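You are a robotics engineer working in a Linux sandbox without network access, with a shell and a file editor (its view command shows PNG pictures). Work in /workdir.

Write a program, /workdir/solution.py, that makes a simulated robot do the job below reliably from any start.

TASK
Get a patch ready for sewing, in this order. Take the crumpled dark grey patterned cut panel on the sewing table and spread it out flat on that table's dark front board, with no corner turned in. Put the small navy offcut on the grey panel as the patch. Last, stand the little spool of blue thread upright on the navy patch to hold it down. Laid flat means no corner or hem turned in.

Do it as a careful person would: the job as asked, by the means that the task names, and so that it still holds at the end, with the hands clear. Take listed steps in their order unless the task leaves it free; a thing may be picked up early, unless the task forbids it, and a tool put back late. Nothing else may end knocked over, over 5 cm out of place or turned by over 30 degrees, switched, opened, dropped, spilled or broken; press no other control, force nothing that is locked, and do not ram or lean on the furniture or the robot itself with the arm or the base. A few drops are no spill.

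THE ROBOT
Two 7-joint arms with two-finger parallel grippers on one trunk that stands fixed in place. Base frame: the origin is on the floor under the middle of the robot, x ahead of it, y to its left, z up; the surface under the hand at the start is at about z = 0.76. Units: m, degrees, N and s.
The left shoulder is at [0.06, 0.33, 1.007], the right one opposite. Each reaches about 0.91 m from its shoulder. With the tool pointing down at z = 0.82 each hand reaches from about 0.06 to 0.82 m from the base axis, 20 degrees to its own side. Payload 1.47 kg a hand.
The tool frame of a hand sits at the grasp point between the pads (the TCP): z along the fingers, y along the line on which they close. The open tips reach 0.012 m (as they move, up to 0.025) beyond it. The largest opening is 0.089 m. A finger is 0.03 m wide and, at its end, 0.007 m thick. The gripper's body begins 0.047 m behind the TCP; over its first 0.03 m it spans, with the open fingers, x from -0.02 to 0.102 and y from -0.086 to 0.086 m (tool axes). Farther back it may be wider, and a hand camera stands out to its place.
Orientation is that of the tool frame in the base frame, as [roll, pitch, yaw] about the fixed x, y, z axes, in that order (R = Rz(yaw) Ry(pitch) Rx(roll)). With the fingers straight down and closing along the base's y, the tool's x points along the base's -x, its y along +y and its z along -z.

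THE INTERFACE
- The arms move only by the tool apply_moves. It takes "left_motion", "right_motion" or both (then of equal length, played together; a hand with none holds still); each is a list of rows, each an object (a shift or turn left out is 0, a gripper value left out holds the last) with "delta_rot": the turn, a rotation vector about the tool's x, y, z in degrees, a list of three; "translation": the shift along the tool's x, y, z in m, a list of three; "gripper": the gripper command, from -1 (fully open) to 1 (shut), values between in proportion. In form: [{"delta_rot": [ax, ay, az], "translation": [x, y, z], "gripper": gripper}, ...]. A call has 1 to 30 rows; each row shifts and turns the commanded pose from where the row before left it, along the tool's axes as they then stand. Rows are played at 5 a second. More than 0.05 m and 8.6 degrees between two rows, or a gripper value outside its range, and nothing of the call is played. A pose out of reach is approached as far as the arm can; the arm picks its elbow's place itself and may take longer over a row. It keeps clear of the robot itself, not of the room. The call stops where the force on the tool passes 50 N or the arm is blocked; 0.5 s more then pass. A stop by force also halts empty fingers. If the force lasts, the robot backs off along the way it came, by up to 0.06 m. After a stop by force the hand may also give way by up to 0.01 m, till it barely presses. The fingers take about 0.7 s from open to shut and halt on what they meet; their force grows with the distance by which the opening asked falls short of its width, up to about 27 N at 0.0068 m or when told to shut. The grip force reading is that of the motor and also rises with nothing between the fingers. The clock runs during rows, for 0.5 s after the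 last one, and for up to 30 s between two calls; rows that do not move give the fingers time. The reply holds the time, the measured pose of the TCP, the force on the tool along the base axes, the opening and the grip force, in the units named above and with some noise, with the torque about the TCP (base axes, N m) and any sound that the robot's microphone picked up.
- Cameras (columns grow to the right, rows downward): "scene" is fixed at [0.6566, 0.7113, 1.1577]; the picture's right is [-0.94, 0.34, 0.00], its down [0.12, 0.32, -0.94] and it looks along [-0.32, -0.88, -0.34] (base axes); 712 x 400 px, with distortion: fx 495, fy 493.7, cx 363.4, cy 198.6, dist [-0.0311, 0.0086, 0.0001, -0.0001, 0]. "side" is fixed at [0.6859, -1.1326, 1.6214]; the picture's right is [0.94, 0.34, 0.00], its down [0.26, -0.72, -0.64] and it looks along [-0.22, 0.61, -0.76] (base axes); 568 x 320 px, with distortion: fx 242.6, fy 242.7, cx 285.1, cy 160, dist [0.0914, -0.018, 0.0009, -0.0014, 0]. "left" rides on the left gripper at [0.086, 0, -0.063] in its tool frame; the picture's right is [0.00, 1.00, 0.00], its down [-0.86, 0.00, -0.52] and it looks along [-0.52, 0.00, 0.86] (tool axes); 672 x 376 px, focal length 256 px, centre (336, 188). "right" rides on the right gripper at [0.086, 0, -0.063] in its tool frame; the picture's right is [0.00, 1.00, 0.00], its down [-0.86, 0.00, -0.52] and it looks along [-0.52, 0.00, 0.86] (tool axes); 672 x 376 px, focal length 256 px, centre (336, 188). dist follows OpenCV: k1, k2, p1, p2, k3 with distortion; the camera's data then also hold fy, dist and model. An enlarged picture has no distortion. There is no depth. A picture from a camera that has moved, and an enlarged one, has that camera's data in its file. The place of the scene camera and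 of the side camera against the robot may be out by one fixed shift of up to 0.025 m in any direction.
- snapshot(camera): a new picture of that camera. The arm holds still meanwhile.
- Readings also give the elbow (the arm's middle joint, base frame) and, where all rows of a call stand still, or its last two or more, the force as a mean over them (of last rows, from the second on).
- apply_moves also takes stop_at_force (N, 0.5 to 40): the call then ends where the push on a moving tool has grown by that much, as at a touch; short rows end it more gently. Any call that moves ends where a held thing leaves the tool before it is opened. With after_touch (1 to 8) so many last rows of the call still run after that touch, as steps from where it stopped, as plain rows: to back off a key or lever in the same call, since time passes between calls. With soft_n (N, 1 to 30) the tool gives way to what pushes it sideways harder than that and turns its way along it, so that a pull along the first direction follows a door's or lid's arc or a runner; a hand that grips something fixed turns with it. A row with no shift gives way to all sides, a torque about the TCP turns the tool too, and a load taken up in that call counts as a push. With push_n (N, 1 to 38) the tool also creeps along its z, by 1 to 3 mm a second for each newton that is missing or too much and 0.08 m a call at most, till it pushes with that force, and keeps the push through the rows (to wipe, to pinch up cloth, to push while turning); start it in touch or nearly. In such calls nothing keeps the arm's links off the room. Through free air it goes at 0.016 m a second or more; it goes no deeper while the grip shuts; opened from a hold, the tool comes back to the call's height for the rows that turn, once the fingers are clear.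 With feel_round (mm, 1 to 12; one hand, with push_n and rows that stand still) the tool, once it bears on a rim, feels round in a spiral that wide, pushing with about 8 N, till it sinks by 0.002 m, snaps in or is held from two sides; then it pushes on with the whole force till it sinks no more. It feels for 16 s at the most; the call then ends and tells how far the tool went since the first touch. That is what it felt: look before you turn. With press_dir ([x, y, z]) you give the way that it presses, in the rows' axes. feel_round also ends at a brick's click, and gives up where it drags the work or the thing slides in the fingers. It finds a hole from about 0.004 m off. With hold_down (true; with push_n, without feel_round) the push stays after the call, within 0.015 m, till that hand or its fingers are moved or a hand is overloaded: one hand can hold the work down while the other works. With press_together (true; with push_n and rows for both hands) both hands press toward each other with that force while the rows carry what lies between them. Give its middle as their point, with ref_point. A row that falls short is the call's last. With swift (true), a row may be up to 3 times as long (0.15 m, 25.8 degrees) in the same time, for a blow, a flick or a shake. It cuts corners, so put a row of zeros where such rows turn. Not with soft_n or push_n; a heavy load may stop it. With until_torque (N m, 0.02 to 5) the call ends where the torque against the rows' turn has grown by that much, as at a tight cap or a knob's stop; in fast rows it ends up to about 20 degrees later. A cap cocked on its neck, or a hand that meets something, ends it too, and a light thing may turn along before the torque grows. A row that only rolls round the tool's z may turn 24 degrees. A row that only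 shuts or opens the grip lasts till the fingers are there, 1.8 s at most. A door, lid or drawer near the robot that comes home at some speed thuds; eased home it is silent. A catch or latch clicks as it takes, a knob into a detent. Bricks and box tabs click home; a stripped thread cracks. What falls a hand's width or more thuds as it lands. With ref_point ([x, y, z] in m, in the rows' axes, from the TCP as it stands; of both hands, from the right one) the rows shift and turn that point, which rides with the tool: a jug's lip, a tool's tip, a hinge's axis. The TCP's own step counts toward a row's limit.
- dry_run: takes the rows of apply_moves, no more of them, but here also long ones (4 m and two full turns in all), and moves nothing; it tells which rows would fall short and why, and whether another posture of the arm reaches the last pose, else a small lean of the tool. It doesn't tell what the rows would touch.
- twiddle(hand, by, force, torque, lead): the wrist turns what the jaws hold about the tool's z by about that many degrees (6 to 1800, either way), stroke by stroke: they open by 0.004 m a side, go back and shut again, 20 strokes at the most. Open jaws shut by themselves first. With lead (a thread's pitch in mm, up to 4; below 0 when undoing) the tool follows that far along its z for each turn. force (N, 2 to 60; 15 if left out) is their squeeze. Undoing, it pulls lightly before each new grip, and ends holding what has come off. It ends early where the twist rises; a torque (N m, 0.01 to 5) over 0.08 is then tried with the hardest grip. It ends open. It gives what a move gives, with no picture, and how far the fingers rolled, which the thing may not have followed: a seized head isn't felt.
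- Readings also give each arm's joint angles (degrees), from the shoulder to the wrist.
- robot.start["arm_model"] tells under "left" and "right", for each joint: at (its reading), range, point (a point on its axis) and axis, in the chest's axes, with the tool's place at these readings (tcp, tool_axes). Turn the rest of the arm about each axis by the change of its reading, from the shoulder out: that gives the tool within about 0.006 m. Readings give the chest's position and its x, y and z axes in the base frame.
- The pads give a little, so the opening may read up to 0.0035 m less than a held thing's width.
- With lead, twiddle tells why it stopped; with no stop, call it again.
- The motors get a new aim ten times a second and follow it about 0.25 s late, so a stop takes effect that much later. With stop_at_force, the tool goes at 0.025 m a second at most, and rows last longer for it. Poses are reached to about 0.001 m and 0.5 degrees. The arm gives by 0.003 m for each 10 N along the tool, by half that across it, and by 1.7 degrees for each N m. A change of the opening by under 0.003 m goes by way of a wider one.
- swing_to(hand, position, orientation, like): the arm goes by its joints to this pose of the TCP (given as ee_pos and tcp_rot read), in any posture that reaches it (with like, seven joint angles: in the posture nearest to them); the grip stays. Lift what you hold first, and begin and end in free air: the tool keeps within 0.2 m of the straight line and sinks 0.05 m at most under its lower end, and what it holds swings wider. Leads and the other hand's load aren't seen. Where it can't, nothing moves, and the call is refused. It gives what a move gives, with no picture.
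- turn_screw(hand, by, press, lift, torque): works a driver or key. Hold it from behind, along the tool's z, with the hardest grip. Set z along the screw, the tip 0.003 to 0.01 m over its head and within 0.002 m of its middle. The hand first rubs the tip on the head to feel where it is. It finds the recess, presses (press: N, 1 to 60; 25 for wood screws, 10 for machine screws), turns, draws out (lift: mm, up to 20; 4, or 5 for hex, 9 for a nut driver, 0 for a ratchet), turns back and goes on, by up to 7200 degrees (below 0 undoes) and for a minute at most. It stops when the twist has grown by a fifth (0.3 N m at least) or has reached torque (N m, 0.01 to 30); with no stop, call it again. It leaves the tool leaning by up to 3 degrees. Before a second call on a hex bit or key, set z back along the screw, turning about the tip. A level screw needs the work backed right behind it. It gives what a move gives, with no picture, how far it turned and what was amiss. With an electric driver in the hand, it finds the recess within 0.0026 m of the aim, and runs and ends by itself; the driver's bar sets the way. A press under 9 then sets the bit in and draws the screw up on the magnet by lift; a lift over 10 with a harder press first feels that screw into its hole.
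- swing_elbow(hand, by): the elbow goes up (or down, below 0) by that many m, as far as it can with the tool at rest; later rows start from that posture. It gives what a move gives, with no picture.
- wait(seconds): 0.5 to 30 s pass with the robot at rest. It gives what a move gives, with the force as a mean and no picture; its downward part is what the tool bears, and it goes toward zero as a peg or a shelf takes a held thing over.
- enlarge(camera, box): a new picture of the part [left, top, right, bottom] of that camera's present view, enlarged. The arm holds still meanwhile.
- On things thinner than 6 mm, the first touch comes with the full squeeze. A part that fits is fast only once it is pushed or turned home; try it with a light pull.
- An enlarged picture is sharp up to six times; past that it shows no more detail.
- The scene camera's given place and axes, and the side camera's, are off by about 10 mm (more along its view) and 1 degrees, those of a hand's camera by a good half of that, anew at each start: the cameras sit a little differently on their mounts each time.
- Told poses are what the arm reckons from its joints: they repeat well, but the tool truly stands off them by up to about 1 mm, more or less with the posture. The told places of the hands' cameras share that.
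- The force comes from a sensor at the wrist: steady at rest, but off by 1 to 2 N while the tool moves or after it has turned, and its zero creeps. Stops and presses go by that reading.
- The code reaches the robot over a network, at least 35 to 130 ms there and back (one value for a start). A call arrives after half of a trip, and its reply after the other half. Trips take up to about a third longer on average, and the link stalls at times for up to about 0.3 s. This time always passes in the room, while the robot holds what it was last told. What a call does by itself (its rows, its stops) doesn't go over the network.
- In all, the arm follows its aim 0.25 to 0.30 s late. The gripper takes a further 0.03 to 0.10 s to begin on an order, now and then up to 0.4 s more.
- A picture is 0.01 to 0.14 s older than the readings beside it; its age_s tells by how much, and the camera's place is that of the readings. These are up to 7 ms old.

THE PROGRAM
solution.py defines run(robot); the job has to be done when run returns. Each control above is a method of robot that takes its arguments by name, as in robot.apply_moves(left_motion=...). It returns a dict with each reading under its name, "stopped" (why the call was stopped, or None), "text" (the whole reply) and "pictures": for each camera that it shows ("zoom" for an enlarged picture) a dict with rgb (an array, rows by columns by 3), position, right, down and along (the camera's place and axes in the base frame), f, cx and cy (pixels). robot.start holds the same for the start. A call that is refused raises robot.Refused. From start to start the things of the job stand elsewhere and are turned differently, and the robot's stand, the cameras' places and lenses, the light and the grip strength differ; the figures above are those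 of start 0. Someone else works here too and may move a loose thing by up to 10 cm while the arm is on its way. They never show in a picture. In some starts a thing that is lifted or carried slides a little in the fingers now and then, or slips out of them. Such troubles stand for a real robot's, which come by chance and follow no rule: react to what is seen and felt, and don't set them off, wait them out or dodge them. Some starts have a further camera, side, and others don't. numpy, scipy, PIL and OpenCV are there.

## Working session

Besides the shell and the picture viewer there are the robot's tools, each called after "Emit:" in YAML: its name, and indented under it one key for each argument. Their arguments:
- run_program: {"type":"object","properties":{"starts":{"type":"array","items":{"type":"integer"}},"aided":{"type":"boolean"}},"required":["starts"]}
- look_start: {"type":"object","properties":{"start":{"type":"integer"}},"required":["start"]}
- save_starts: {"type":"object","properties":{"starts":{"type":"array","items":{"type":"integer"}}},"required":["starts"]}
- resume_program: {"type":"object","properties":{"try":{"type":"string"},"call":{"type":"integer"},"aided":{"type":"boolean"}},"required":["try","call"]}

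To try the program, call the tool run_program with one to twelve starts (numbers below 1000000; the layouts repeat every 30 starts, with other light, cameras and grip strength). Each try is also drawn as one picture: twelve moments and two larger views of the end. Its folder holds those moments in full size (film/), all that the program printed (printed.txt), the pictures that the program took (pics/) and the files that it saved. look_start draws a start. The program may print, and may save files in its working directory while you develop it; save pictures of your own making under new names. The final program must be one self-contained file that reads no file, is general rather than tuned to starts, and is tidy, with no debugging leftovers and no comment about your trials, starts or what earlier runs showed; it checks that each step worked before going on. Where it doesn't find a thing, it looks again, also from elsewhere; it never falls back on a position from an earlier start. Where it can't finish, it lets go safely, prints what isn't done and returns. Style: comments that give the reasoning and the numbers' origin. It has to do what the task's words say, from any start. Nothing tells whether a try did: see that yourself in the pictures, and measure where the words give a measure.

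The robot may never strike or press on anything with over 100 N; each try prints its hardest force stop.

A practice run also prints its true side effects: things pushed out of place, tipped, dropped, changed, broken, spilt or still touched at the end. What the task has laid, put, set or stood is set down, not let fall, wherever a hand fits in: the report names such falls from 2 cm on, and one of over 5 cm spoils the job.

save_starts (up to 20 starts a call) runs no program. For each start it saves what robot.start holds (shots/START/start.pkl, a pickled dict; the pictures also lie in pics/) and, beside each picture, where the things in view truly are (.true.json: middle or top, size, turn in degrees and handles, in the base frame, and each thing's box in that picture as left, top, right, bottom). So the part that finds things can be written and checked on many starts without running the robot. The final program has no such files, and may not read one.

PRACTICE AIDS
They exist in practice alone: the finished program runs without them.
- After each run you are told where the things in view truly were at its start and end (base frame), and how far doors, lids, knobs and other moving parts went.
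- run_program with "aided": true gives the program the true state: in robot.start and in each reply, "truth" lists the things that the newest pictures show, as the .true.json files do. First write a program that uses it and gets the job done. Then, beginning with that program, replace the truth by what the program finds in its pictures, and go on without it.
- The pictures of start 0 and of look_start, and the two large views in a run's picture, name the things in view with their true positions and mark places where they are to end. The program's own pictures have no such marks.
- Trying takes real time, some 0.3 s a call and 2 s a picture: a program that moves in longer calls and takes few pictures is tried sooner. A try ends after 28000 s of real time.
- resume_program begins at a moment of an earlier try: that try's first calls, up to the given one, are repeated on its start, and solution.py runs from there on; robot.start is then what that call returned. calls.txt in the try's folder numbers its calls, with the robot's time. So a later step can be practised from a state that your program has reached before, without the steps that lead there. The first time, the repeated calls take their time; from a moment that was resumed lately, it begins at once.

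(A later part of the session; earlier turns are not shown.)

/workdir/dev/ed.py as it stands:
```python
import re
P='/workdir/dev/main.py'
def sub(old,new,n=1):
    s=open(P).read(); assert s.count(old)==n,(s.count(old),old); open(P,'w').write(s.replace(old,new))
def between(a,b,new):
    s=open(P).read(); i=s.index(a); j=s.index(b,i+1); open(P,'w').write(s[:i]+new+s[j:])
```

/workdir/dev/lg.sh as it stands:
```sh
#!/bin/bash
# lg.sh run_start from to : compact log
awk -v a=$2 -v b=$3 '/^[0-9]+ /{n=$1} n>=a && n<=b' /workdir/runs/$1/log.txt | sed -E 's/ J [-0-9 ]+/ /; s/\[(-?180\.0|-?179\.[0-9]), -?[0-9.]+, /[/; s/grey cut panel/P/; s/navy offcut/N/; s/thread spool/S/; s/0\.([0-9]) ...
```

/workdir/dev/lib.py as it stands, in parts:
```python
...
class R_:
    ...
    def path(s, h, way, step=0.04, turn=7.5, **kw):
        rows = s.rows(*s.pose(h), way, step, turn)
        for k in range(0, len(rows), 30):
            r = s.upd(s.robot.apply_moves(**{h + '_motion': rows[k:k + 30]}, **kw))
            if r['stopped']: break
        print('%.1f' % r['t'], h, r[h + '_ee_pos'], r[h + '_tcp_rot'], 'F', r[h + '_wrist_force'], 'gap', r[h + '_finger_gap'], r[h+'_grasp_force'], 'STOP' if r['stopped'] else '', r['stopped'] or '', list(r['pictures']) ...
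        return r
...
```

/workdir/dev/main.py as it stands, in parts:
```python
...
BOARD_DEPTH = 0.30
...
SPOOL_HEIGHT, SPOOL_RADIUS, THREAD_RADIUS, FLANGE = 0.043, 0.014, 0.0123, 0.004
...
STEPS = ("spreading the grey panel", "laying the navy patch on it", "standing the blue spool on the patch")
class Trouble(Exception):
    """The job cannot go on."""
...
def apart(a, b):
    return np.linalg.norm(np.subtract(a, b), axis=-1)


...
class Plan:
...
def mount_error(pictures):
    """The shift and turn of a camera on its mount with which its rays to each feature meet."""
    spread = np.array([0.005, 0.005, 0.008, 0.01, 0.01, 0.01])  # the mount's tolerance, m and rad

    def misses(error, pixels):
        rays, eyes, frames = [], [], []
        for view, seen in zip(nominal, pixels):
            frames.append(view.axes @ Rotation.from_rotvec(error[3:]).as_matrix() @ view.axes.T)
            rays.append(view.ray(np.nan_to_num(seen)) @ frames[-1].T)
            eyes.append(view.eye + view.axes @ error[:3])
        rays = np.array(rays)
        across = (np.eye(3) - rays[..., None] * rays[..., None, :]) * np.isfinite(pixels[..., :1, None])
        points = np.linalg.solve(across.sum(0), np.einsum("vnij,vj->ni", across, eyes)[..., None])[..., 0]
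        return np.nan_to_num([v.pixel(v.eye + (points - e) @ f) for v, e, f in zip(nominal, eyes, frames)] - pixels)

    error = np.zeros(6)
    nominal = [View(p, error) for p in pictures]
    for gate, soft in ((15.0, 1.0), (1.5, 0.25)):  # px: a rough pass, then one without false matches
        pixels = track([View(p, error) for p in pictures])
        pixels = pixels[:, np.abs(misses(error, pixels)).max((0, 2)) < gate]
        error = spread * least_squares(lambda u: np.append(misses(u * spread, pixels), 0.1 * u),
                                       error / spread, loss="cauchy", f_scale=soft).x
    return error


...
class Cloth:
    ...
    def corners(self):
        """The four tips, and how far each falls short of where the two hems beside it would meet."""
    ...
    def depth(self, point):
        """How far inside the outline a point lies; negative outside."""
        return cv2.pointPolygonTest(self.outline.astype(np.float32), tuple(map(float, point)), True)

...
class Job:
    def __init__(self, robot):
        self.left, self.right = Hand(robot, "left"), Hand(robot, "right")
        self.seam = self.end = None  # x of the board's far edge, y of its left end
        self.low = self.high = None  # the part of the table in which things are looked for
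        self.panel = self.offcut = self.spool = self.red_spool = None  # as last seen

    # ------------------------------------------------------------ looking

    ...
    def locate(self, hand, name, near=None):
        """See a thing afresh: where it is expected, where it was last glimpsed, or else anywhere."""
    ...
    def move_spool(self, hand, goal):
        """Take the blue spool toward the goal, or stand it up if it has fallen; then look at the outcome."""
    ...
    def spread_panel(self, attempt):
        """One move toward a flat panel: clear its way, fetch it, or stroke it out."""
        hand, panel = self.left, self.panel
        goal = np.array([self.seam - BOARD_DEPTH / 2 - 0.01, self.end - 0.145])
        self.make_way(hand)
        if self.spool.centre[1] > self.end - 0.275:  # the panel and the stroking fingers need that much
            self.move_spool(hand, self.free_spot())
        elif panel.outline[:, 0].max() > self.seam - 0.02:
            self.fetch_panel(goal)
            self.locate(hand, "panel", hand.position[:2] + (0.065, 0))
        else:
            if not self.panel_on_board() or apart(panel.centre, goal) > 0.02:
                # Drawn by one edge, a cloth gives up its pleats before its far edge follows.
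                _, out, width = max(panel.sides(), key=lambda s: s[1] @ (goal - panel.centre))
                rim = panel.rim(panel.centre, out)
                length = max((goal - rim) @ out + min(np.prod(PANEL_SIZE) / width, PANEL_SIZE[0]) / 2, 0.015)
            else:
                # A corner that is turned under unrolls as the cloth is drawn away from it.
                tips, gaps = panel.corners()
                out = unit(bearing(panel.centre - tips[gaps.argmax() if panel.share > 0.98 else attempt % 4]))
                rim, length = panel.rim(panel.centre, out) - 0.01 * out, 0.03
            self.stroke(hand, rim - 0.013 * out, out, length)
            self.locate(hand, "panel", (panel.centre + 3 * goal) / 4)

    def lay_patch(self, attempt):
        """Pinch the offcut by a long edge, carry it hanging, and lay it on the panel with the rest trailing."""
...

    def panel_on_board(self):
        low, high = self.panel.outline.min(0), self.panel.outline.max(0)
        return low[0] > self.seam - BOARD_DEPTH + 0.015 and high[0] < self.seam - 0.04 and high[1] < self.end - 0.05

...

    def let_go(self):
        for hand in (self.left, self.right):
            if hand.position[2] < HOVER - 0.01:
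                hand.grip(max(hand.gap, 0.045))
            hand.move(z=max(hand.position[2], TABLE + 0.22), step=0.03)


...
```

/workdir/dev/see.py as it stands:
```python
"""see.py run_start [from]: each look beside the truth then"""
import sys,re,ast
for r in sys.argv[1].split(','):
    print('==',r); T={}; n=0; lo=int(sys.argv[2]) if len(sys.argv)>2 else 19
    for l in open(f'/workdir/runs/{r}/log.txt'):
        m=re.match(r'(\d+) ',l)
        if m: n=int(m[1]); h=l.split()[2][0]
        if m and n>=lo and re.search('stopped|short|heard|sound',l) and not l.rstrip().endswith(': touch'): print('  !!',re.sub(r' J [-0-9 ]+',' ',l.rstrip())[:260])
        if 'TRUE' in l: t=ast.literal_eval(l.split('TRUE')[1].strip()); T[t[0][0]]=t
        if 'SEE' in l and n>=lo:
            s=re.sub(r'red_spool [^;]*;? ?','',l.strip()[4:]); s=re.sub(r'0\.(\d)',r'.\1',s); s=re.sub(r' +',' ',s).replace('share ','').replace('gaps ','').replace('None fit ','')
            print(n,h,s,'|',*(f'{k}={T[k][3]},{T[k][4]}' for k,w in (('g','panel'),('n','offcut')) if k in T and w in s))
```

```bash
cd /workdir && cp dev/main.py dev/main_019.py; grep -H "leant\|stopped" runs/019_start*/log.txt | grep -v ": touch$" | sed -E 's/ J [-0-9 ]+/ /' | cut -c1-230; python3 dev/see.py 019_start5 | sed -E 's/spool [^|]*//' | awk '$1<110' | cut -c1-170; dev/lg.sh 019_start13 76 112 130 | grep -v "TRUE \['[PN]"
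```

```text
runs/019_start0/log.txt:86 151.6 r [0.3527, -0.1092, 0.8106] [180.0, -54.8, 89.8] F -0.4 gap 0.0 21.5 stopped in row 8 (right hand): the held thing left the tool; the commanded pose is now the measured one
runs/019_start13/log.txt:75 128.9 r [0.4842, -0.3745, 0.8235] [179.8, -37.8, 152.7] F -0.4 gap 0.0272 22.6 the right wrist leant on something, up to 32 N stops so far: 1 stopped in row 8 (right hand): the arm was blocked; the comm
runs/019_start13/log.txt:76 131.5 r [0.4806, -0.3778, 0.8223] [179.0, -36.1, 153.1] F 0.2 gap 0.0272 23.0 {'stop_at_force': 3} the right wrist leant on something, up to 79 N hardest press of base, trunk or arm so far: 74 N stops s
21 l panel [.629 .136] .503 [1.4 7.2 4.5 1.1] | g=0.59,0.787
34 l panel [.385 .133] .758 [4.1 .4 .9 2.2] | g=0.75,0.789
42 l panel [.385 .073] 1.018 [1.5 1. .7 .9] | g=1.0,0.766
45 r offcut [ .43 -.292] .952 [2.4 1.1 1.4 1.1]; | n=1.0,0.767
60 r offcut [.387 .076] .956 [2.2 1.8 1.6 1.8]; panel [.384 .079] 1.004 [.9 .9 2.3 .7] | g=1.0,0.766 n=1.0,0.77
62 r offcut [.387 .076] .954 [2.5 2. 2.1 2.2]; panel [.384 .079] 1.006 [1.1 .6 1.2 .6] | g=1.0,0.766 n=1.0,0.77
71 l offcut [.39 .063] .974 [2.2 2.2 1.5 1.8]; panel [.388 .066] 1.021 [.9 .8 1.5 .7] | g=1.0,0.765 n=0.99,0.77
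74 r offcut [.391 .063] 1.003 [3.2 1.8 1.5 2.6] | n=0.99,0.77
89 r offcut [.39 .067] .798 [4.4 2.6 2.8 2. ]; panel [.392 .066] 1.005 [1. 1.3 2.1 1.3] | g=1.0,0.766 n=0.86,0.774
91 r offcut [.392 .069] .833 [3.2 2.5 1.5 1.2] | n=0.86,0.774
106 r offcut [.391 .067] .970 [4.4 2.1 3.5 1.5]; panel [.39 .066] 1.009 [1.3 .8 1.7 .6] | g=1.0,0.765 n=1.0,0.767
106 r FAULT KNOCK |
108 r |
76 131.5 r [.4806,-.3778,.8223] [153.1] F .2 gap .0272 23.0 {'stop_at_force': 3} the right wrist leant on something,up to 79 N har
      TRUE ['S',[.467,-.37,.804],36]
77 133.2 r [.4805,-.3777,.8223] [153.1] F .1 gap .0604 .1 hardest press of base,trunk or arm so far: 74 N stops so far: 2
      TRUE ['S',[.48,-.359,.78],69]
78 134.4 r [.4808,-.3775,.8601] [153.1] F -.1 gap .06 .0 hardest press of base,trunk or arm so far: 74 N stops so far: 2
      TRUE ['S',[.478,-.359,.774],90]
79 136.3 r [.4912,-.3769,.95] [167.0] F .0 gap .0888 .1 hardest press of base,trunk or arm so far: 74 N stops so far: 2
80 snapshot right
   SEE spool [ .4781 -.3593] 195.0 fit .95
81 141.6 r [.4791,-.359,.8593] [14.7] F .9 gap .0888 .1 hardest press of base,trunk or arm so far: 74 N stops so far: 2
82 snapshot right
   SEE red_spool [ .3536 -.3412] None fit .82; spool [ .478  -.3584] 195.0 fit .93
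83 143.8 r [.4857,-.3561,.8304] [14.9] F .4 gap .052 .0 hardest press of base,trunk or arm so far: 74 N stops so far: 2
84 145.8 r [.4861,-.3568,.8006] [14.8] F .1 gap .052 .0 {'stop_at_force': 5} hardest press of base,trunk or arm so far: 74 N stops
85 147.4 r [.4859,-.3566,.7867] [14.9] F .9 gap .052 .1 {'stop_at_force': 2.5} hardest press of base,trunk or arm so far: 74 N sto
86 148.5 r [.4861,-.357,.7908] [14.8] F -.1 gap .052 .1 hardest press of base,trunk or arm so far: 74 N stops so far: 2
87 15.1 r [.4861,-.357,.7908] [14.8] F -.2 gap .0276 22.7 hardest press of base,trunk or arm so far: 74 N stops so far: 2
88 151.8 r [.4859,-.3568,.8103] [15.0] F -.3 gap .0276 23.0 hardest press of base,trunk or arm so far: 74 N stops so far: 2
      TRUE ['S',[.485,-.357,.791],66]
89 154.6 r [.4859,-.3564,.8098] [9.0] F -.3 gap .0264 22.9 hardest press of base,trunk or arm so far: 74 N stops so far: 2
90 155.7 r [.4859,-.3564,.8098] [9.0] F -.2 gap .0264 23.3 hardest press of base,trunk or arm so far: 74 N stops so far: 2
91 158.7 r [.4024,-.0587,.8101] [9.0] F -.3 gap .0264 23.3 hardest press of base,trunk or arm so far: 74 N stops so far: 2
      TRUE ['S',[.401,-.059,.791],66]
92 161.0 r [.4027,-.0586,.8102] [9.0] F -.5 gap .026 23.4 hardest press of base,trunk or arm so far: 74 N stops so far: 2
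      TRUE ['S',[.402,-.043,.799],12]
93 162.0 r [.4029,-.0584,.8062] [9.1] F -.4 gap .026 23.2 hardest press of base,trunk or arm so far: 74 N stops so far: 2
      TRUE ['S',[.402,-.043,.795],12]
94 163.6 r [.4027,-.0583,.7944] [9.1] F .9 gap .0256 23.0 {'stop_at_force': 2.5} hardest press of base,trunk or arm so far: 74 N s
      TRUE ['S',[.402,-.043,.784],12]
95 165.4 r [.4024,-.0582,.7943] [9.1] F -.2 gap .0524 .1 hardest press of base,trunk or arm so far: 74 N stops so far: 2
      TRUE ['S',[.401,-.049,.781],0]
96 167.1 r [.4029,-.0587,.8598] [9.1] F -.1 gap .0524 .0 hardest press of base,trunk or arm so far: 74 N stops so far: 2
97 171.3 r [.432,-.0581,.9502] [179.9] F -.6 gap .0888 .0 hardest press of base,trunk or arm so far: 74 N stops so far: 2
98 snapshot right
   SEE offcut [.366 .101] share .999 gaps [2.3 1.3 1.8 2.2]; red_spool [ .3552 -.3464] None fit .91; spool [ .4005 -.0501] None fi
99 173.4 r [.4005,-.0496,.8605] [-179.9] F -.4 gap .0888 .1 hardest press of base,trunk or arm so far: 74 N stops so far: 2
100 snapshot right
   SEE offcut [.366 .101] share 1.016 gaps [2.7 1.2 2.2 2.4]; spool [ .4016 -.0491] None fit .92
101 175.3 r [.4015,-.0496,.8381] [-179.9] F -.3 gap .052 .0 hardest press of base,trunk or arm so far: 74 N stops so far: 2
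102 178.0 r [.4017,-.0482,.7958] [-179.9] F -.2 gap .052 .0 {'stop_at_force': 5} hardest press of base,trunk or arm so far: 74 N s
103 snapshot right
104 179.8 r [.4017,-.0482,.796] [-179.9] F .1 gap .0272 22.5 hardest press of base,trunk or arm so far: 74 N stops so far: 2
      TRUE ['S',[.401,-.048,.782],0]
105 snapshot right
106 181.1 r [.4015,-.0481,.8144] [-179.9] F -.3 gap .0272 23.0 hardest press of base,trunk or arm so far: 74 N stops so far: 2
      TRUE ['S',[.4,-.048,.8],0]
107 snapshot right
108 182.5 r [.3928,-.0112,.814] [-179.9] F -.3 gap .0272 23.9 hardest press of base,trunk or arm so far: 74 N stops so far: 2
      TRUE ['S',[.392,-.011,.799],0]
109 snapshot right
      TRUE ['S',[.392,-.011,.8],0]
110 183.6 r [.3885,.0074,.8141] [-179.9] F -.2 gap .0272 23.3 hardest press of base,trunk or arm so far: 74 N stops so far: 2
      TRUE ['S',[.387,.007,.8],0]
111 snapshot right
112 184.8 r [.3832,.0264,.8136] [-179.9] F -.2 gap .0272 22.5 hardest press of base,trunk or arm so far: 74 N stops so far: 2
      TRUE ['S',[.382,.027,.8],0]
```

```bash
cd /workdir && cat > /tmp/p.py <<'EOF'
import sys; sys.path.insert(0,'/workdir/dev')
from ed import *
sub('''        self.panel = self.offcut = self.spool = self.red_spool = None  # as last seen
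''','''        self.panel = self.offcut = self.spool = self.red_spool = None  # as last seen
        self.step = 0  # the one being worked on
''')
sub('''if not self.panel_on_board() or apart''','''if self.panel_margin() < 0 or apart''')
sub('''        pixels = pixels[:, np.abs(misses(error, pixels)).max((0, 2)) < gate]
''','''        pixels = pixels[:, np.abs(misses(error, pixels)).max((0, 2)) < gate]
        if pixels.shape[1] < 2 * len(error):
            raise Trouble("a hand camera shows too little to be calibrated")
''')
between('''    def panel_on_board(''','''    def let_go(''','''    def panel_margin(self):
        """How far the panel keeps inside the board's free part; clothes overhang its far edge by 0.04."""
        low, high = self.panel.outline.min(0), self.panel.outline.max(0)
        return min(low[0] - (self.seam - BOARD_DEPTH + 0.02), self.seam - 0.04 - high[0], self.end - 0.05 - high[1])

    def progress(self):
        """How many of the steps hold, by what was last seen.

        A flat panel measures its full area within 0.02 and the offcut within 0.06. Blur takes up to
        0.003 off the panel's corners and 0.005 off the offcut's; a turned-in one lacks 0.003 more.
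        """
        panel, offcut, spool = self.panel, self.offcut, self.spool
        if not (panel and offcut and spool):
            return 0
        if panel.depth(offcut.centre) > 0 and min(map(panel.depth, offcut.outline)) < 0.003:
            return 1  # the offcut has come down on the panel's hem, which cannot be judged till it is moved
        # Once passed, the panel gets slack for the difference between the two cameras.
        share, gap, margin = (0.97, 0.005, -0.006) if self.step else (0.98, 0.004, 0)
        spread = panel.share > share and panel.corners()[1].max() < gap and self.panel_margin() >= margin
        laid = offcut.share > 0.93 and offcut.corners()[1].max() < 0.007 and apart(offcut.centre, panel.centre) < 0.025
        stood = spool.heading is None and offcut.depth(spool.centre) > SPOOL_RADIUS + 0.004
        return [spread, laid, stood, False].index(False)

    def work(self):
        """Keep working on the first step that does not hold, and go back if an earlier one gets spoilt."""
        attempt = 0
        for _ in range(30):  # the job takes four or five rounds when nothing goes wrong
            if self.step == 0:
                self.spread_panel(attempt)
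            elif self.step == 1:
                self.lay_patch(attempt)
            else:
                self.move_spool(self.right, self.offcut.centre)
            if not self.step <= self.progress() < len(STEPS):  # going back or finishing takes a second look
                self.locate(self.right, "panel", self.panel.centre)
            reached = min(self.progress(), self.step + 1)  # after going back, the order is kept anew
            if reached == len(STEPS):
                return
            self.step, attempt = reached, attempt + 1 if reached == self.step else 0
        raise Trouble("repeated attempts did not get it right")

''')
sub('''    def let_go(self):
''','''    def let_go(self):
        """Open any hand that is still down at the table, and lift both well clear of the work."""
''')
EOF
python3 /tmp/p.py; awk 'length>120' dev/main.py; grep -n "panel_on_board\|\.whole" dev/main.py; cat dev/main.py dev/log.py > solution.py; python3 -c "import solution"
```

```text
(no output)
```

Emit:
run_program:
  starts: [1030,1034,1039,1026,1032,1023,1028,1046,1037,1049]

```text
start 1030: the program ran to its end; ended at 143 s after 107 calls; force stops 0; side effects: none; picture: runs/020_start1030/film.png
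truly, at the start (base frame, m): grey cut panel middle [0.632, 0.131, 0.769], its own corners [[0.555, 0.182, 0.76], [0.55, 0.08, 0.76], [0.703, 0.084, 0.76], [0.715, 0.165, 0.761]], 59% lying open; dark front board top [0.405, -0.41, 0.76], turned -90.0 degrees; navy offcut middle [0.43, -0.292, 0.761], its own corners [[0.391, -0.264, 0.76], [0.399, -0.323, 0.761], [0.468, -0.321, 0.76], [0.46, -0.263, 0.767]], 100% lying open; thread spool middle [0.333, 0.031, 0.781], turned 34.0 degrees; thread spool middle [0.355, -0.25, 0.781], turned -90.0 degrees; left needle tension knob middle [0.658, -0.453, 1.031], turned to 90.0 degrees (shut 0.0, open 180.0); oil filler lid middle [0.736, -0.335, 1.058], turned to -0.0 degrees (shut 0.0, open 110.0); middle needle tension knob middle [0.658, -0.475, 0.979], turned to 90.0 degrees (shut 0.0, open 180.0); phone middle [0.655, -0.274, 0.818], turned 90.0 degrees; phone connector middle [0.603, 0.201, 0.763], turned -90.0 degrees; needle bar middle [0.738, -0.202, 0.883], slid to 0.0 (shut 0.0, open 0.018); right needle tension knob middle [0.664, -0.495, 0.936], turned to 90.0 degrees (shut 0.0, open 180.0); presser foot middle [0.747, -0.202, 0.853], slid to -0.0 (shut 0.0, open 0.008); pair of shorts middle [0.69, -0.014, 0.773], its own corners (two of the hem, then the upper outer ends) [[0.513, 0.1, 0.762], [0.525, -0.155, 0.763], [0.86, -0.078, 0.792], [0.862, 0.074, 0.778]], the middle of its top edge [0.857, -0.004, 0.768], 67% lying open; large thread cone middle [0.737, 0.302, 1.004], turned -90.0 degrees; looper cover door middle [0.676, -0.396, 0.812], turned to -0.0 degrees (shut 0.0, open 80.0)
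truly, at the end (base frame, m): grey cut panel middle [0.388, 0.069, 0.761], its own corners [[0.292, 0.129, 0.761], [0.317, -0.014, 0.762], [0.481, 0.01, 0.763], [0.456, 0.152, 0.76]], 100% lying open; dark front board top [0.405, -0.41, 0.76], turned -90.0 degrees; navy offcut middle [0.389, 0.067, 0.762], its own corners [[0.35, 0.095, 0.762], [0.357, 0.036, 0.763], [0.427, 0.038, 0.761], [0.42, 0.097, 0.762]], 100% lying open; thread spool middle [0.388, 0.066, 0.783], turned 33.0 degrees; phone connector middle [0.603, 0.201, 0.763], turned -89.0 degrees; pair of shorts middle [0.69, -0.014, 0.773], its own corners (two of the hem, then the upper outer ends) [[0.511, 0.098, 0.762], [0.525, -0.155, 0.763], [0.86, -0.078, 0.792], [0.862, 0.074, 0.778]], the middle of its top edge [0.857, -0.004, 0.768], 68% lying open; thread spool middle [0.355, -0.25, 0.781], turned -90.0 degrees; small printed cut panel middle [0.735, 0.059, 0.767], its own corners [[0.655, 0.129, 0.763], [0.652, 0.006, 0.76], [0.805, 0.014, 0.761], [0.808, 0.136, 0.773]], 64% lying open; large thread cone middle [0.737, 0.302, 1.004], turned -90.0 degrees; charging cable middle [0.759, 0.197, 0.796]; red cut panel middle [0.671, 0.396, 0.77], its own corners [[0.588, 0.44, 0.76], [0.602, 0.272, 0.76], [0.739, 0.361, 0.796], [0.751, 0.495, 0.76]], 54% lying open; narrow printed cut panel middle [0.781, -0.041, 0.77], its own corners [[0.703, 0.032, 0.769], [0.73, -0.112, 0.785], [0.855, -0.089, 0.791], [0.832, 0.017, 0.783]], 57% lying open; presser foot middle [0.747, -0.202, 0.853], slid to -0.0 (shut 0.0, open 0.008); phone middle [0.655, -0.274, 0.818], turned 90.0 degrees
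truly, parts that move: left needle tension knob turns from 0 (shut) to 180 (open) degrees: 90 at the start, 90 to 90 on the way, 90 at the end; oil filler lid turns from 0 (shut) to 110 (open) degrees: -0 at the start, -0 to -0 on the way, -0 at the end; middle needle tension knob turns from 0 (shut) to 180 (open) degrees: 90 at the start, 90 to 90 on the way, 90 at the end; needle bar slides from 0 (shut) to 18 (open) mm: 0 at the start, 0 to 0 on the way, 0 at the end; right needle tension knob turns from 0 (shut) to 180 (open) degrees: 90 at the start, 90 to 90 on the way, 90 at the end; presser foot slides from 0 (shut) to 8 (open) mm: -0 at the start, -0 to -0 on the way, -0 at the end; looper cover door turns from 0 (shut) to 80 (open) degrees: -0 at the start, -0 to -0 on the way, -0 at the end; spreader tension knob turns from 0 (shut) to 180 (open) degrees: 90 at the start, 90 to 90 on the way, 90 at the end
Done: the panel lies flat on the board, the patch on it, and the spool stands on the patch.

start 1034: the program ran to its end; ended at 156 s after 107 calls; force stops 0; side effects: none; picture: runs/020_start1034/film.png
truly, at the start (base frame, m): grey cut panel middle [0.582, 0.181, 0.769], its own corners [[0.505, 0.232, 0.76], [0.5, 0.13, 0.76], [0.653, 0.134, 0.76], [0.665, 0.215, 0.761]], 59% lying open; dark front board top [0.355, -0.36, 0.76], turned -90.0 degrees; navy offcut middle [0.38, -0.242, 0.761], its own corners [[0.341, -0.214, 0.76], [0.349, -0.273, 0.761], [0.418, -0.271, 0.76], [0.41, -0.213, 0.767]], 100% lying open; thread spool middle [0.268, 0.167, 0.781], turned -129.0 degrees; thread spool middle [0.305, -0.17, 0.781], turned -90.0 degrees; phone middle [0.605, -0.224, 0.818], turned 90.0 degrees; oil filler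 lid middle [0.686, -0.285, 1.058], turned to -0.0 degrees (shut 0.0, open 110.0); left needle tension knob middle [0.608, -0.403, 1.031], turned to 90.0 degrees (shut 0.0, open 180.0); needle bar middle [0.688, -0.152, 0.883], slid to 0.0 (shut 0.0, open 0.018); middle needle tension knob middle [0.608, -0.425, 0.979], turned to 90.0 degrees (shut 0.0, open 180.0); presser foot middle [0.697, -0.152, 0.853], slid to -0.0 (shut 0.0, open 0.008); large thread cone middle [0.687, 0.352, 1.004], turned -90.0 degrees; phone connector middle [0.553, 0.251, 0.763], turned -90.0 degrees; looper cover door middle [0.626, -0.346, 0.812], turned to -0.0 degrees (shut 0.0, open 80.0); right needle tension knob middle [0.614, -0.445, 0.936], turned to 90.0 degrees (shut 0.0, open 180.0); folded steel cover middle [0.593, -0.328, 0.764], turned -90.0 degrees
truly, at the end (base frame, m): grey cut panel middle [0.338, 0.116, 0.761], its own corners [[0.242, 0.177, 0.76], [0.266, 0.034, 0.762], [0.43, 0.056, 0.763], [0.406, 0.198, 0.76]], 100% lying open; dark front board top [0.355, -0.36, 0.76], turned -90.0 degrees; navy offcut middle [0.337, 0.117, 0.762], its own corners [[0.297, 0.144, 0.763], [0.306, 0.085, 0.766], [0.376, 0.089, 0.763], [0.367, 0.148, 0.762]], 100% lying open; thread spool middle [0.337, 0.119, 0.783], turned -130.0 degrees; phone connector middle [0.553, 0.251, 0.763], turned -89.0 degrees; pair of shorts middle [0.64, 0.036, 0.773], its own corners (two of the hem, then the upper outer ends) [[0.461, 0.148, 0.762], [0.476, -0.105, 0.763], [0.81, -0.028, 0.792], [0.812, 0.124, 0.778]], the middle of its top edge [0.807, 0.046, 0.768], 68% lying open; thread spool middle [0.305, -0.17, 0.781], turned -90.0 degrees; large thread cone middle [0.687, 0.352, 1.004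], turned -90.0 degrees; red cut panel middle [0.621, 0.446, 0.77], its own corners [[0.538, 0.49, 0.76], [0.552, 0.322, 0.76], [0.689, 0.412, 0.796], [0.701, 0.545, 0.76]], 54% lying open; small printed cut panel middle [0.685, 0.109, 0.767], its own corners [[0.605, 0.179, 0.762], [0.602, 0.056, 0.76], [0.755, 0.064, 0.761], [0.758, 0.186, 0.773]], 64% lying open; charging cable middle [0.709, 0.247, 0.796]; phone middle [0.605, -0.224, 0.818], turned 90.0 degrees; mottled offcut middle [0.704, 0.362, 0.772], its own corners [[0.639, 0.395, 0.76], [0.637, 0.326, 0.766], [0.757, 0.326, 0.795], [0.759, 0.422, 0.762]], 54% lying open
truly, parts that move: oil filler lid turns from 0 (shut) to 110 (open) degrees: -0 at the start, -0 to -0 on the way, -0 at the end; left needle tension knob turns from 0 (shut) to 180 (open) degrees: 90 at the start, 90 to 90 on the way, 90 at the end; needle bar slides from 0 (shut) to 18 (open) mm: 0 at the start, 0 to 0 on the way, 0 at the end; middle needle tension knob turns from 0 (shut) to 180 (open) degrees: 90 at the start, 90 to 90 on the way, 90 at the end; presser foot slides from 0 (shut) to 8 (open) mm: -0 at the start, -0 to -0 on the way, -0 at the end; looper cover door turns from 0 (shut) to 80 (open) degrees: -0 at the start, -0 to -0 on the way, -0 at the end; right needle tension knob turns from 0 (shut) to 180 (open) degrees: 90 at the start, 90 to 90 on the way, 90 at the end; spreader tension knob turns from 0 (shut) to 180 (open) degrees: 90 at the start, 90 to 90 on the way, 90 at the end
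Done: the panel lies flat on the board, the patch on it, and the spool stands on the patch.

start 1039: the program ran to its end; ended at 479 s after 342 calls; force stops 0; side effects: none; picture: runs/020_start1039/film.png
truly, at the start (base frame, m): grey cut panel middle [0.632, 0.131, 0.769], its own corners [[0.555, 0.182, 0.76], [0.55, 0.08, 0.76], [0.703, 0.084, 0.76], [0.715, 0.165, 0.761]], 59% lying open; dark front board top [0.405, -0.41, 0.76], turned -90.0 degrees; navy offcut middle [0.43, -0.292, 0.761], its own corners [[0.391, -0.264, 0.76], [0.399, -0.323, 0.761], [0.468, -0.321, 0.76], [0.46, -0.263, 0.767]], 100% lying open; thread spool middle [0.49, 0.177, 0.781], turned -88.0 degrees; thread spool middle [0.355, -0.168, 0.781], turned -90.0 degrees; foot pressure knob middle [0.752, -0.199, 1.074], turned to 90.0 degrees (shut 0.0, open 180.0); left needle tension knob middle [0.658, -0.453, 1.031], turned to 90.0 degrees (shut 0.0, open 180.0); oil filler lid middle [0.736, -0.335, 1.058], turned to -0.0 degrees (shut 0.0, open 110.0); middle needle tension knob middle [0.658, -0.475, 0.979], turned to 90.0 degrees (shut 0.0, open 180.0); phone middle [0.655, -0.274, 0.818], turned 90.0 degrees; needle bar middle [0.738, -0.202, 0.883], slid to 0.0 (shut 0.0, open 0.018); right needle tension knob middle [0.664, -0.495, 0.936], turned to 90.0 degrees (shut 0.0, open 180.0); phone connector middle [0.603, 0.201, 0.763], turned -90.0 degrees; presser foot middle [0.747, -0.202, 0.853], slid to -0.0 (shut 0.0, open 0.008); large thread cone middle [0.737, 0.302, 1.004], turned -90.0 degrees; looper cover door middle [0.676, -0.396, 0.812], turned to -0.0 degrees (shut 0.0, open 80.0)
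truly, at the end (base frame, m): grey cut panel middle [0.389, 0.074, 0.761], its own corners [[0.293, 0.134, 0.76], [0.317, -0.01, 0.762], [0.481, 0.013, 0.763], [0.458, 0.156, 0.76]], 100% lying open; dark front board top [0.405, -0.41, 0.76], turned -90.0 degrees; navy offcut middle [0.391, 0.076, 0.762], its own corners [[0.348, 0.095, 0.762], [0.367, 0.039, 0.763], [0.434, 0.056, 0.762], [0.415, 0.113, 0.763]], 100% lying open; thread spool middle [0.391, -0.186, 0.781], turned -87.0 degrees; thread spool middle [0.355, -0.168, 0.781], turned -90.0 degrees; phone middle [0.655, -0.274, 0.818], turned 90.0 degrees; needle bar middle [0.738, -0.202, 0.883], slid to 0.0 (shut 0.0, open 0.018); foot pressure knob middle [0.752, -0.199, 1.074], turned to 90.0 degrees (shut 0.0, open 180.0); presser foot middle [0.747, -0.202, 0.853], slid to -0.0 (shut 0.0, open 0.008); oil filler lid middle [0.736, -0.335, 1.058], turned to -0.0 degrees (shut 0.0, open 110.0); left needle tension knob middle [0.658, -0.453, 1.031], turned to 90.0 degrees (shut 0.0, open 180.0); folded steel cover middle [0.643, -0.378, 0.764], turned -90.0 degrees; looper cover door middle [0.676, -0.396, 0.812], turned to -0.0 degrees (shut 0.0, open 80.0); middle needle tension knob middle [0.658, -0.475, 0.979], turned to 90.0 degrees (shut 0.0, open 180.0); pair of shorts middle [0.69, -0.014, 0.773], its own corners (two of the hem, then the upper outer ends) [[0.512, 0.1, 0.762], [0.525, -0.155, 0.763], [0.86, -0.078, 0.792], [0.862, 0.074, 0.778]], the middle of its top edge [0.857, -0.004, 0.768], 68% lying open; right needle tension knob middle [0.664, -0.495, 0.936], turned to 90.0 degrees (shut 0.0, open 180.0)
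truly, parts that move: foot pressure knob turns from 0 (shut) to 180 (open) degrees: 90 at the start, 90 to 90 on the way, 90 at the end; left needle tension knob turns from 0 (shut) to 180 (open) degrees: 90 at the start, 90 to 90 on the way, 90 at the end; oil filler lid turns from 0 (shut) to 110 (open) degrees: -0 at the start, -0 to -0 on the way, -0 at the end; middle needle tension knob turns from 0 (shut) to 180 (open) degrees: 90 at the start, 90 to 90 on the way, 90 at the end; needle bar slides from 0 (shut) to 18 (open) mm: 0 at the start, 0 to 0 on the way, 0 at the end; right needle tension knob turns from 0 (shut) to 180 (open) degrees: 90 at the start, 90 to 90 on the way, 90 at the end; presser foot slides from 0 (shut) to 8 (open) mm: -0 at the start, -0 to -0 on the way, -0 at the end; looper cover door turns from 0 (shut) to 80 (open) degrees: -0 at the start, -0 to -0 on the way, -0 at the end
Not done: standing the blue spool on the patch (repeated attempts did not get it right).

start 1026: the program ran to its end; ended at 150 s after 109 calls; force stops 0; side effects: none; picture: runs/020_start1026/film.png
truly, at the start (base frame, m): grey cut panel middle [0.682, 0.081, 0.769], its own corners [[0.605, 0.132, 0.76], [0.6, 0.03, 0.76], [0.753, 0.034, 0.76], [0.765, 0.115, 0.761]], 59% lying open; dark front board top [0.455, -0.46, 0.76], turned -90.0 degrees; navy offcut middle [0.48, -0.342, 0.761], its own corners [[0.441, -0.314, 0.76], [0.449, -0.373, 0.761], [0.518, -0.371, 0.76], [0.51, -0.313, 0.767]], 100% lying open; thread spool middle [0.405, -0.112, 0.781], turned -24.0 degrees; thread spool middle [0.405, -0.446, 0.781], turned -90.0 degrees; left needle tension knob middle [0.708, -0.503, 1.031], turned to 90.0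 degrees (shut 0.0, open 180.0); phone connector middle [0.653, 0.151, 0.763], turned -90.0 degrees; phone middle [0.705, -0.324, 0.818], turned 90.0 degrees; middle needle tension knob middle [0.708, -0.525, 0.979], turned to 90.0 degrees (shut 0.0, open 180.0); oil filler lid middle [0.786, -0.385, 1.058], turned to -0.0 degrees (shut 0.0, open 110.0); right needle tension knob middle [0.714, -0.545, 0.936], turned to 90.0 degrees (shut 0.0, open 180.0); pair of shorts middle [0.74, -0.064, 0.773], its own corners (two of the hem, then the upper outer ends) [[0.563, 0.05, 0.762], [0.575, -0.205, 0.763], [0.91, -0.128, 0.792], [0.912, 0.024, 0.778]], the middle of its top edge [0.907, -0.054, 0.768], 67% lying open; looper cover door middle [0.726, -0.446, 0.812], turned to -0.0 degrees (shut 0.0, open 80.0); needle bar middle [0.788, -0.252, 0.883], slid to 0.0 (shut 0.0, open 0.018); folded steel cover middle [0.693, -0.428, 0.764], turned -90.0 degrees; spreader tension knob middle [0.713, -0.558, 0.889], turned to 90.0 degrees (shut 0.0, open 180.0)
truly, at the end (base frame, m): grey cut panel middle [0.436, 0.023, 0.761], its own corners [[0.349, 0.095, 0.763], [0.355, -0.05, 0.762], [0.52, -0.05, 0.763], [0.514, 0.095, 0.76]], 100% lying open; dark front board top [0.455, -0.46, 0.76], turned -90.0 degrees; navy offcut middle [0.437, 0.025, 0.762], its own corners [[0.395, 0.046, 0.764], [0.412, -0.011, 0.764], [0.48, 0.005, 0.762], [0.462, 0.061, 0.764]], 100% lying open; thread spool middle [0.438, 0.024, 0.783], turned -25.0 degrees; phone connector middle [0.653, 0.151, 0.763], turned -89.0 degrees; pair of shorts middle [0.74, -0.064, 0.773], its own corners (two of the hem, then the upper outer ends) [[0.561, 0.049, 0.762], [0.575, -0.205, 0.763], [0.91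, -0.128, 0.792], [0.912, 0.024, 0.778]], the middle of its top edge [0.907, -0.054, 0.768], 68% lying open; small printed cut panel middle [0.785, 0.009, 0.767], its own corners [[0.705, 0.079, 0.763], [0.702, -0.044, 0.76], [0.855, -0.036, 0.761], [0.858, 0.086, 0.774]], 64% lying open; large thread cone middle [0.787, 0.252, 1.004], turned -90.0 degrees; charging cable middle [0.809, 0.147, 0.796]; presser foot middle [0.797, -0.252, 0.853], slid to -0.0 (shut 0.0, open 0.008)
truly, parts that move: left needle tension knob turns from 0 (shut) to 180 (open) degrees: 90 at the start, 90 to 90 on the way, 90 at the end; middle needle tension knob turns from 0 (shut) to 180 (open) degrees: 90 at the start, 90 to 90 on the way, 90 at the end; oil filler lid turns from 0 (shut) to 110 (open) degrees: -0 at the start, -0 to -0 on the way, -0 at the end; right needle tension knob turns from 0 (shut) to 180 (open) degrees: 90 at the start, 90 to 90 on the way, 90 at the end; looper cover door turns from 0 (shut) to 80 (open) degrees: -0 at the start, -0 to -0 on the way, -0 at the end; needle bar slides from 0 (shut) to 18 (open) mm: 0 at the start, 0 to 0 on the way, 0 at the end; spreader tension knob turns from 0 (shut) to 180 (open) degrees: 90 at the start, 90 to 90 on the way, 90 at the end; looper tension knob turns from 0 (shut) to 180 (open) degrees: 90 at the start, 90 to 90 on the way, 90 at the end
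Done: the panel lies flat on the board, the patch on it, and the spool stands on the patch.

start 1032: the program ran to its end; ended at 148 s after 107 calls; force stops 0; side effects: none; picture: runs/020_start1032/film.png
truly, at the start (base frame, m): grey cut panel middle [0.632, 0.181, 0.769], its own corners [[0.555, 0.232, 0.76], [0.55, 0.13, 0.76], [0.703, 0.134, 0.76], [0.715, 0.215, 0.761]], 59% lying open; dark front board top [0.405, -0.36, 0.76], turned -90.0 degrees; navy offcut middle [0.43, -0.242, 0.761], its own corners [[0.391, -0.214, 0.76], [0.399, -0.273, 0.761], [0.468, -0.271, 0.76], [0.46, -0.213, 0.767]], 100% lying open; thread spool middle [0.295, -0.014, 0.781], turned 95.0 degrees; thread spool middle [0.355, -0.16, 0.781], turned -90.0 degrees; left needle tension knob middle [0.658, -0.403, 1.031], turned to 90.0 degrees (shut 0.0, open 180.0); oil filler lid middle [0.736, -0.285, 1.058], turned to -0.0 degrees (shut 0.0, open 110.0); foot pressure knob middle [0.752, -0.149, 1.074], turned to 90.0 degrees (shut 0.0, open 180.0); middle needle tension knob middle [0.658, -0.425, 0.979], turned to 90.0 degrees (shut 0.0, open 180.0); phone middle [0.655, -0.224, 0.818], turned 90.0 degrees; needle bar middle [0.738, -0.152, 0.883], slid to 0.0 (shut 0.0, open 0.018); right needle tension knob middle [0.664, -0.445, 0.936], turned to 90.0 degrees (shut 0.0, open 180.0); presser foot middle [0.747, -0.152, 0.853], slid to -0.0 (shut 0.0, open 0.008); looper cover door middle [0.676, -0.346, 0.812], turned to -0.0 degrees (shut 0.0, open 80.0); spreader tension knob middle [0.663, -0.458, 0.889], turned to 90.0 degrees (shut 0.0, open 180.0); folded steel cover middle [0.643, -0.328, 0.764], turned -90.0 degrees
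truly, at the end (base frame, m): grey cut panel middle [0.391, 0.114, 0.761], its own corners [[0.295, 0.172, 0.762], [0.322, 0.029, 0.763], [0.485, 0.055, 0.763], [0.458, 0.197, 0.76]], 100% lying open; dark front board top [0.405, -0.36, 0.76], turned -90.0 degrees; navy offcut middle [0.392, 0.114, 0.762], its own corners [[0.352, 0.14, 0.763], [0.362, 0.082, 0.765], [0.431, 0.087, 0.762], [0.422, 0.146, 0.762]], 100% lying open; thread spool middle [0.391, 0.112, 0.783], turned 95.0 degrees; phone connector middle [0.603, 0.251, 0.763], turned -89.0 degrees; thread spool middle [0.355, -0.16, 0.781], turned -90.0 degrees; pair of shorts middle [0.69, 0.036, 0.773], its own corners (two of the hem, then the upper outer ends) [[0.511, 0.149, 0.762], [0.526, -0.105, 0.763], [0.86, -0.028, 0.792], [0.862, 0.124, 0.778]], the middle of its top edge [0.857, 0.046, 0.768], 68% lying open; small printed cut panel middle [0.735, 0.109, 0.767], its own corners [[0.655, 0.179, 0.762], [0.652, 0.056, 0.76], [0.805, 0.064, 0.761], [0.809, 0.186, 0.774]], 64% lying open; large thread cone middle [0.737, 0.352, 1.004], turned -90.0 degrees; charging cable middle [0.759, 0.247, 0.796]; red cut panel middle [0.671, 0.446, 0.77], its own corners [[0.588, 0.49, 0.76], [0.602, 0.322, 0.76], [0.739, 0.411, 0.796], [0.751, 0.545, 0.76]], 54% lying open; needle bar middle [0.738, -0.152, 0.883], slid to 0.0 (shut 0.0, open 0.018); narrow printed cut panel middle [0.781, 0.009, 0.77], its own corners [[0.703, 0.082, 0.769], [0.73, -0.062, 0.785], [0.855, -0.039, 0.791], [0.832, 0.067, 0.783]], 57% lying open; foot pressure knob middle [0.752, -0.149, 1.074], turned to 90.0 degrees (shut 0.0, open 180.0); presser foot middle [0.747, -0.152, 0.853], slid to -0.0 (shut 0.0, open 0.008); phone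 middle [0.655, -0.224, 0.818], turned 90.0 degrees
truly, parts that move: left needle tension knob turns from 0 (shut) to 180 (open) degrees: 90 at the start, 90 to 90 on the way, 90 at the end; oil filler lid turns from 0 (shut) to 110 (open) degrees: -0 at the start, -0 to -0 on the way, -0 at the end; foot pressure knob turns from 0 (shut) to 180 (open) degrees: 90 at the start, 90 to 90 on the way, 90 at the end; middle needle tension knob turns from 0 (shut) to 180 (open) degrees: 90 at the start, 90 to 90 on the way, 90 at the end; needle bar slides from 0 (shut) to 18 (open) mm: 0 at the start, 0 to 0 on the way, 0 at the end; right needle tension knob turns from 0 (shut) to 180 (open) degrees: 90 at the start, 90 to 90 on the way, 90 at the end; presser foot slides from 0 (shut) to 8 (open) mm: -0 at the start, -0 to -0 on the way, -0 at the end; looper cover door turns from 0 (shut) to 80 (open) degrees: -0 at the start, -0 to -0 on the way, -0 at the end
Done: the panel lies flat on the board, the patch on it, and the spool stands on the patch.

start 1023: the program ran to its end; ended at 155 s after 112 calls; force stops 0; side effects: none; picture: runs/020_start1023/film.png
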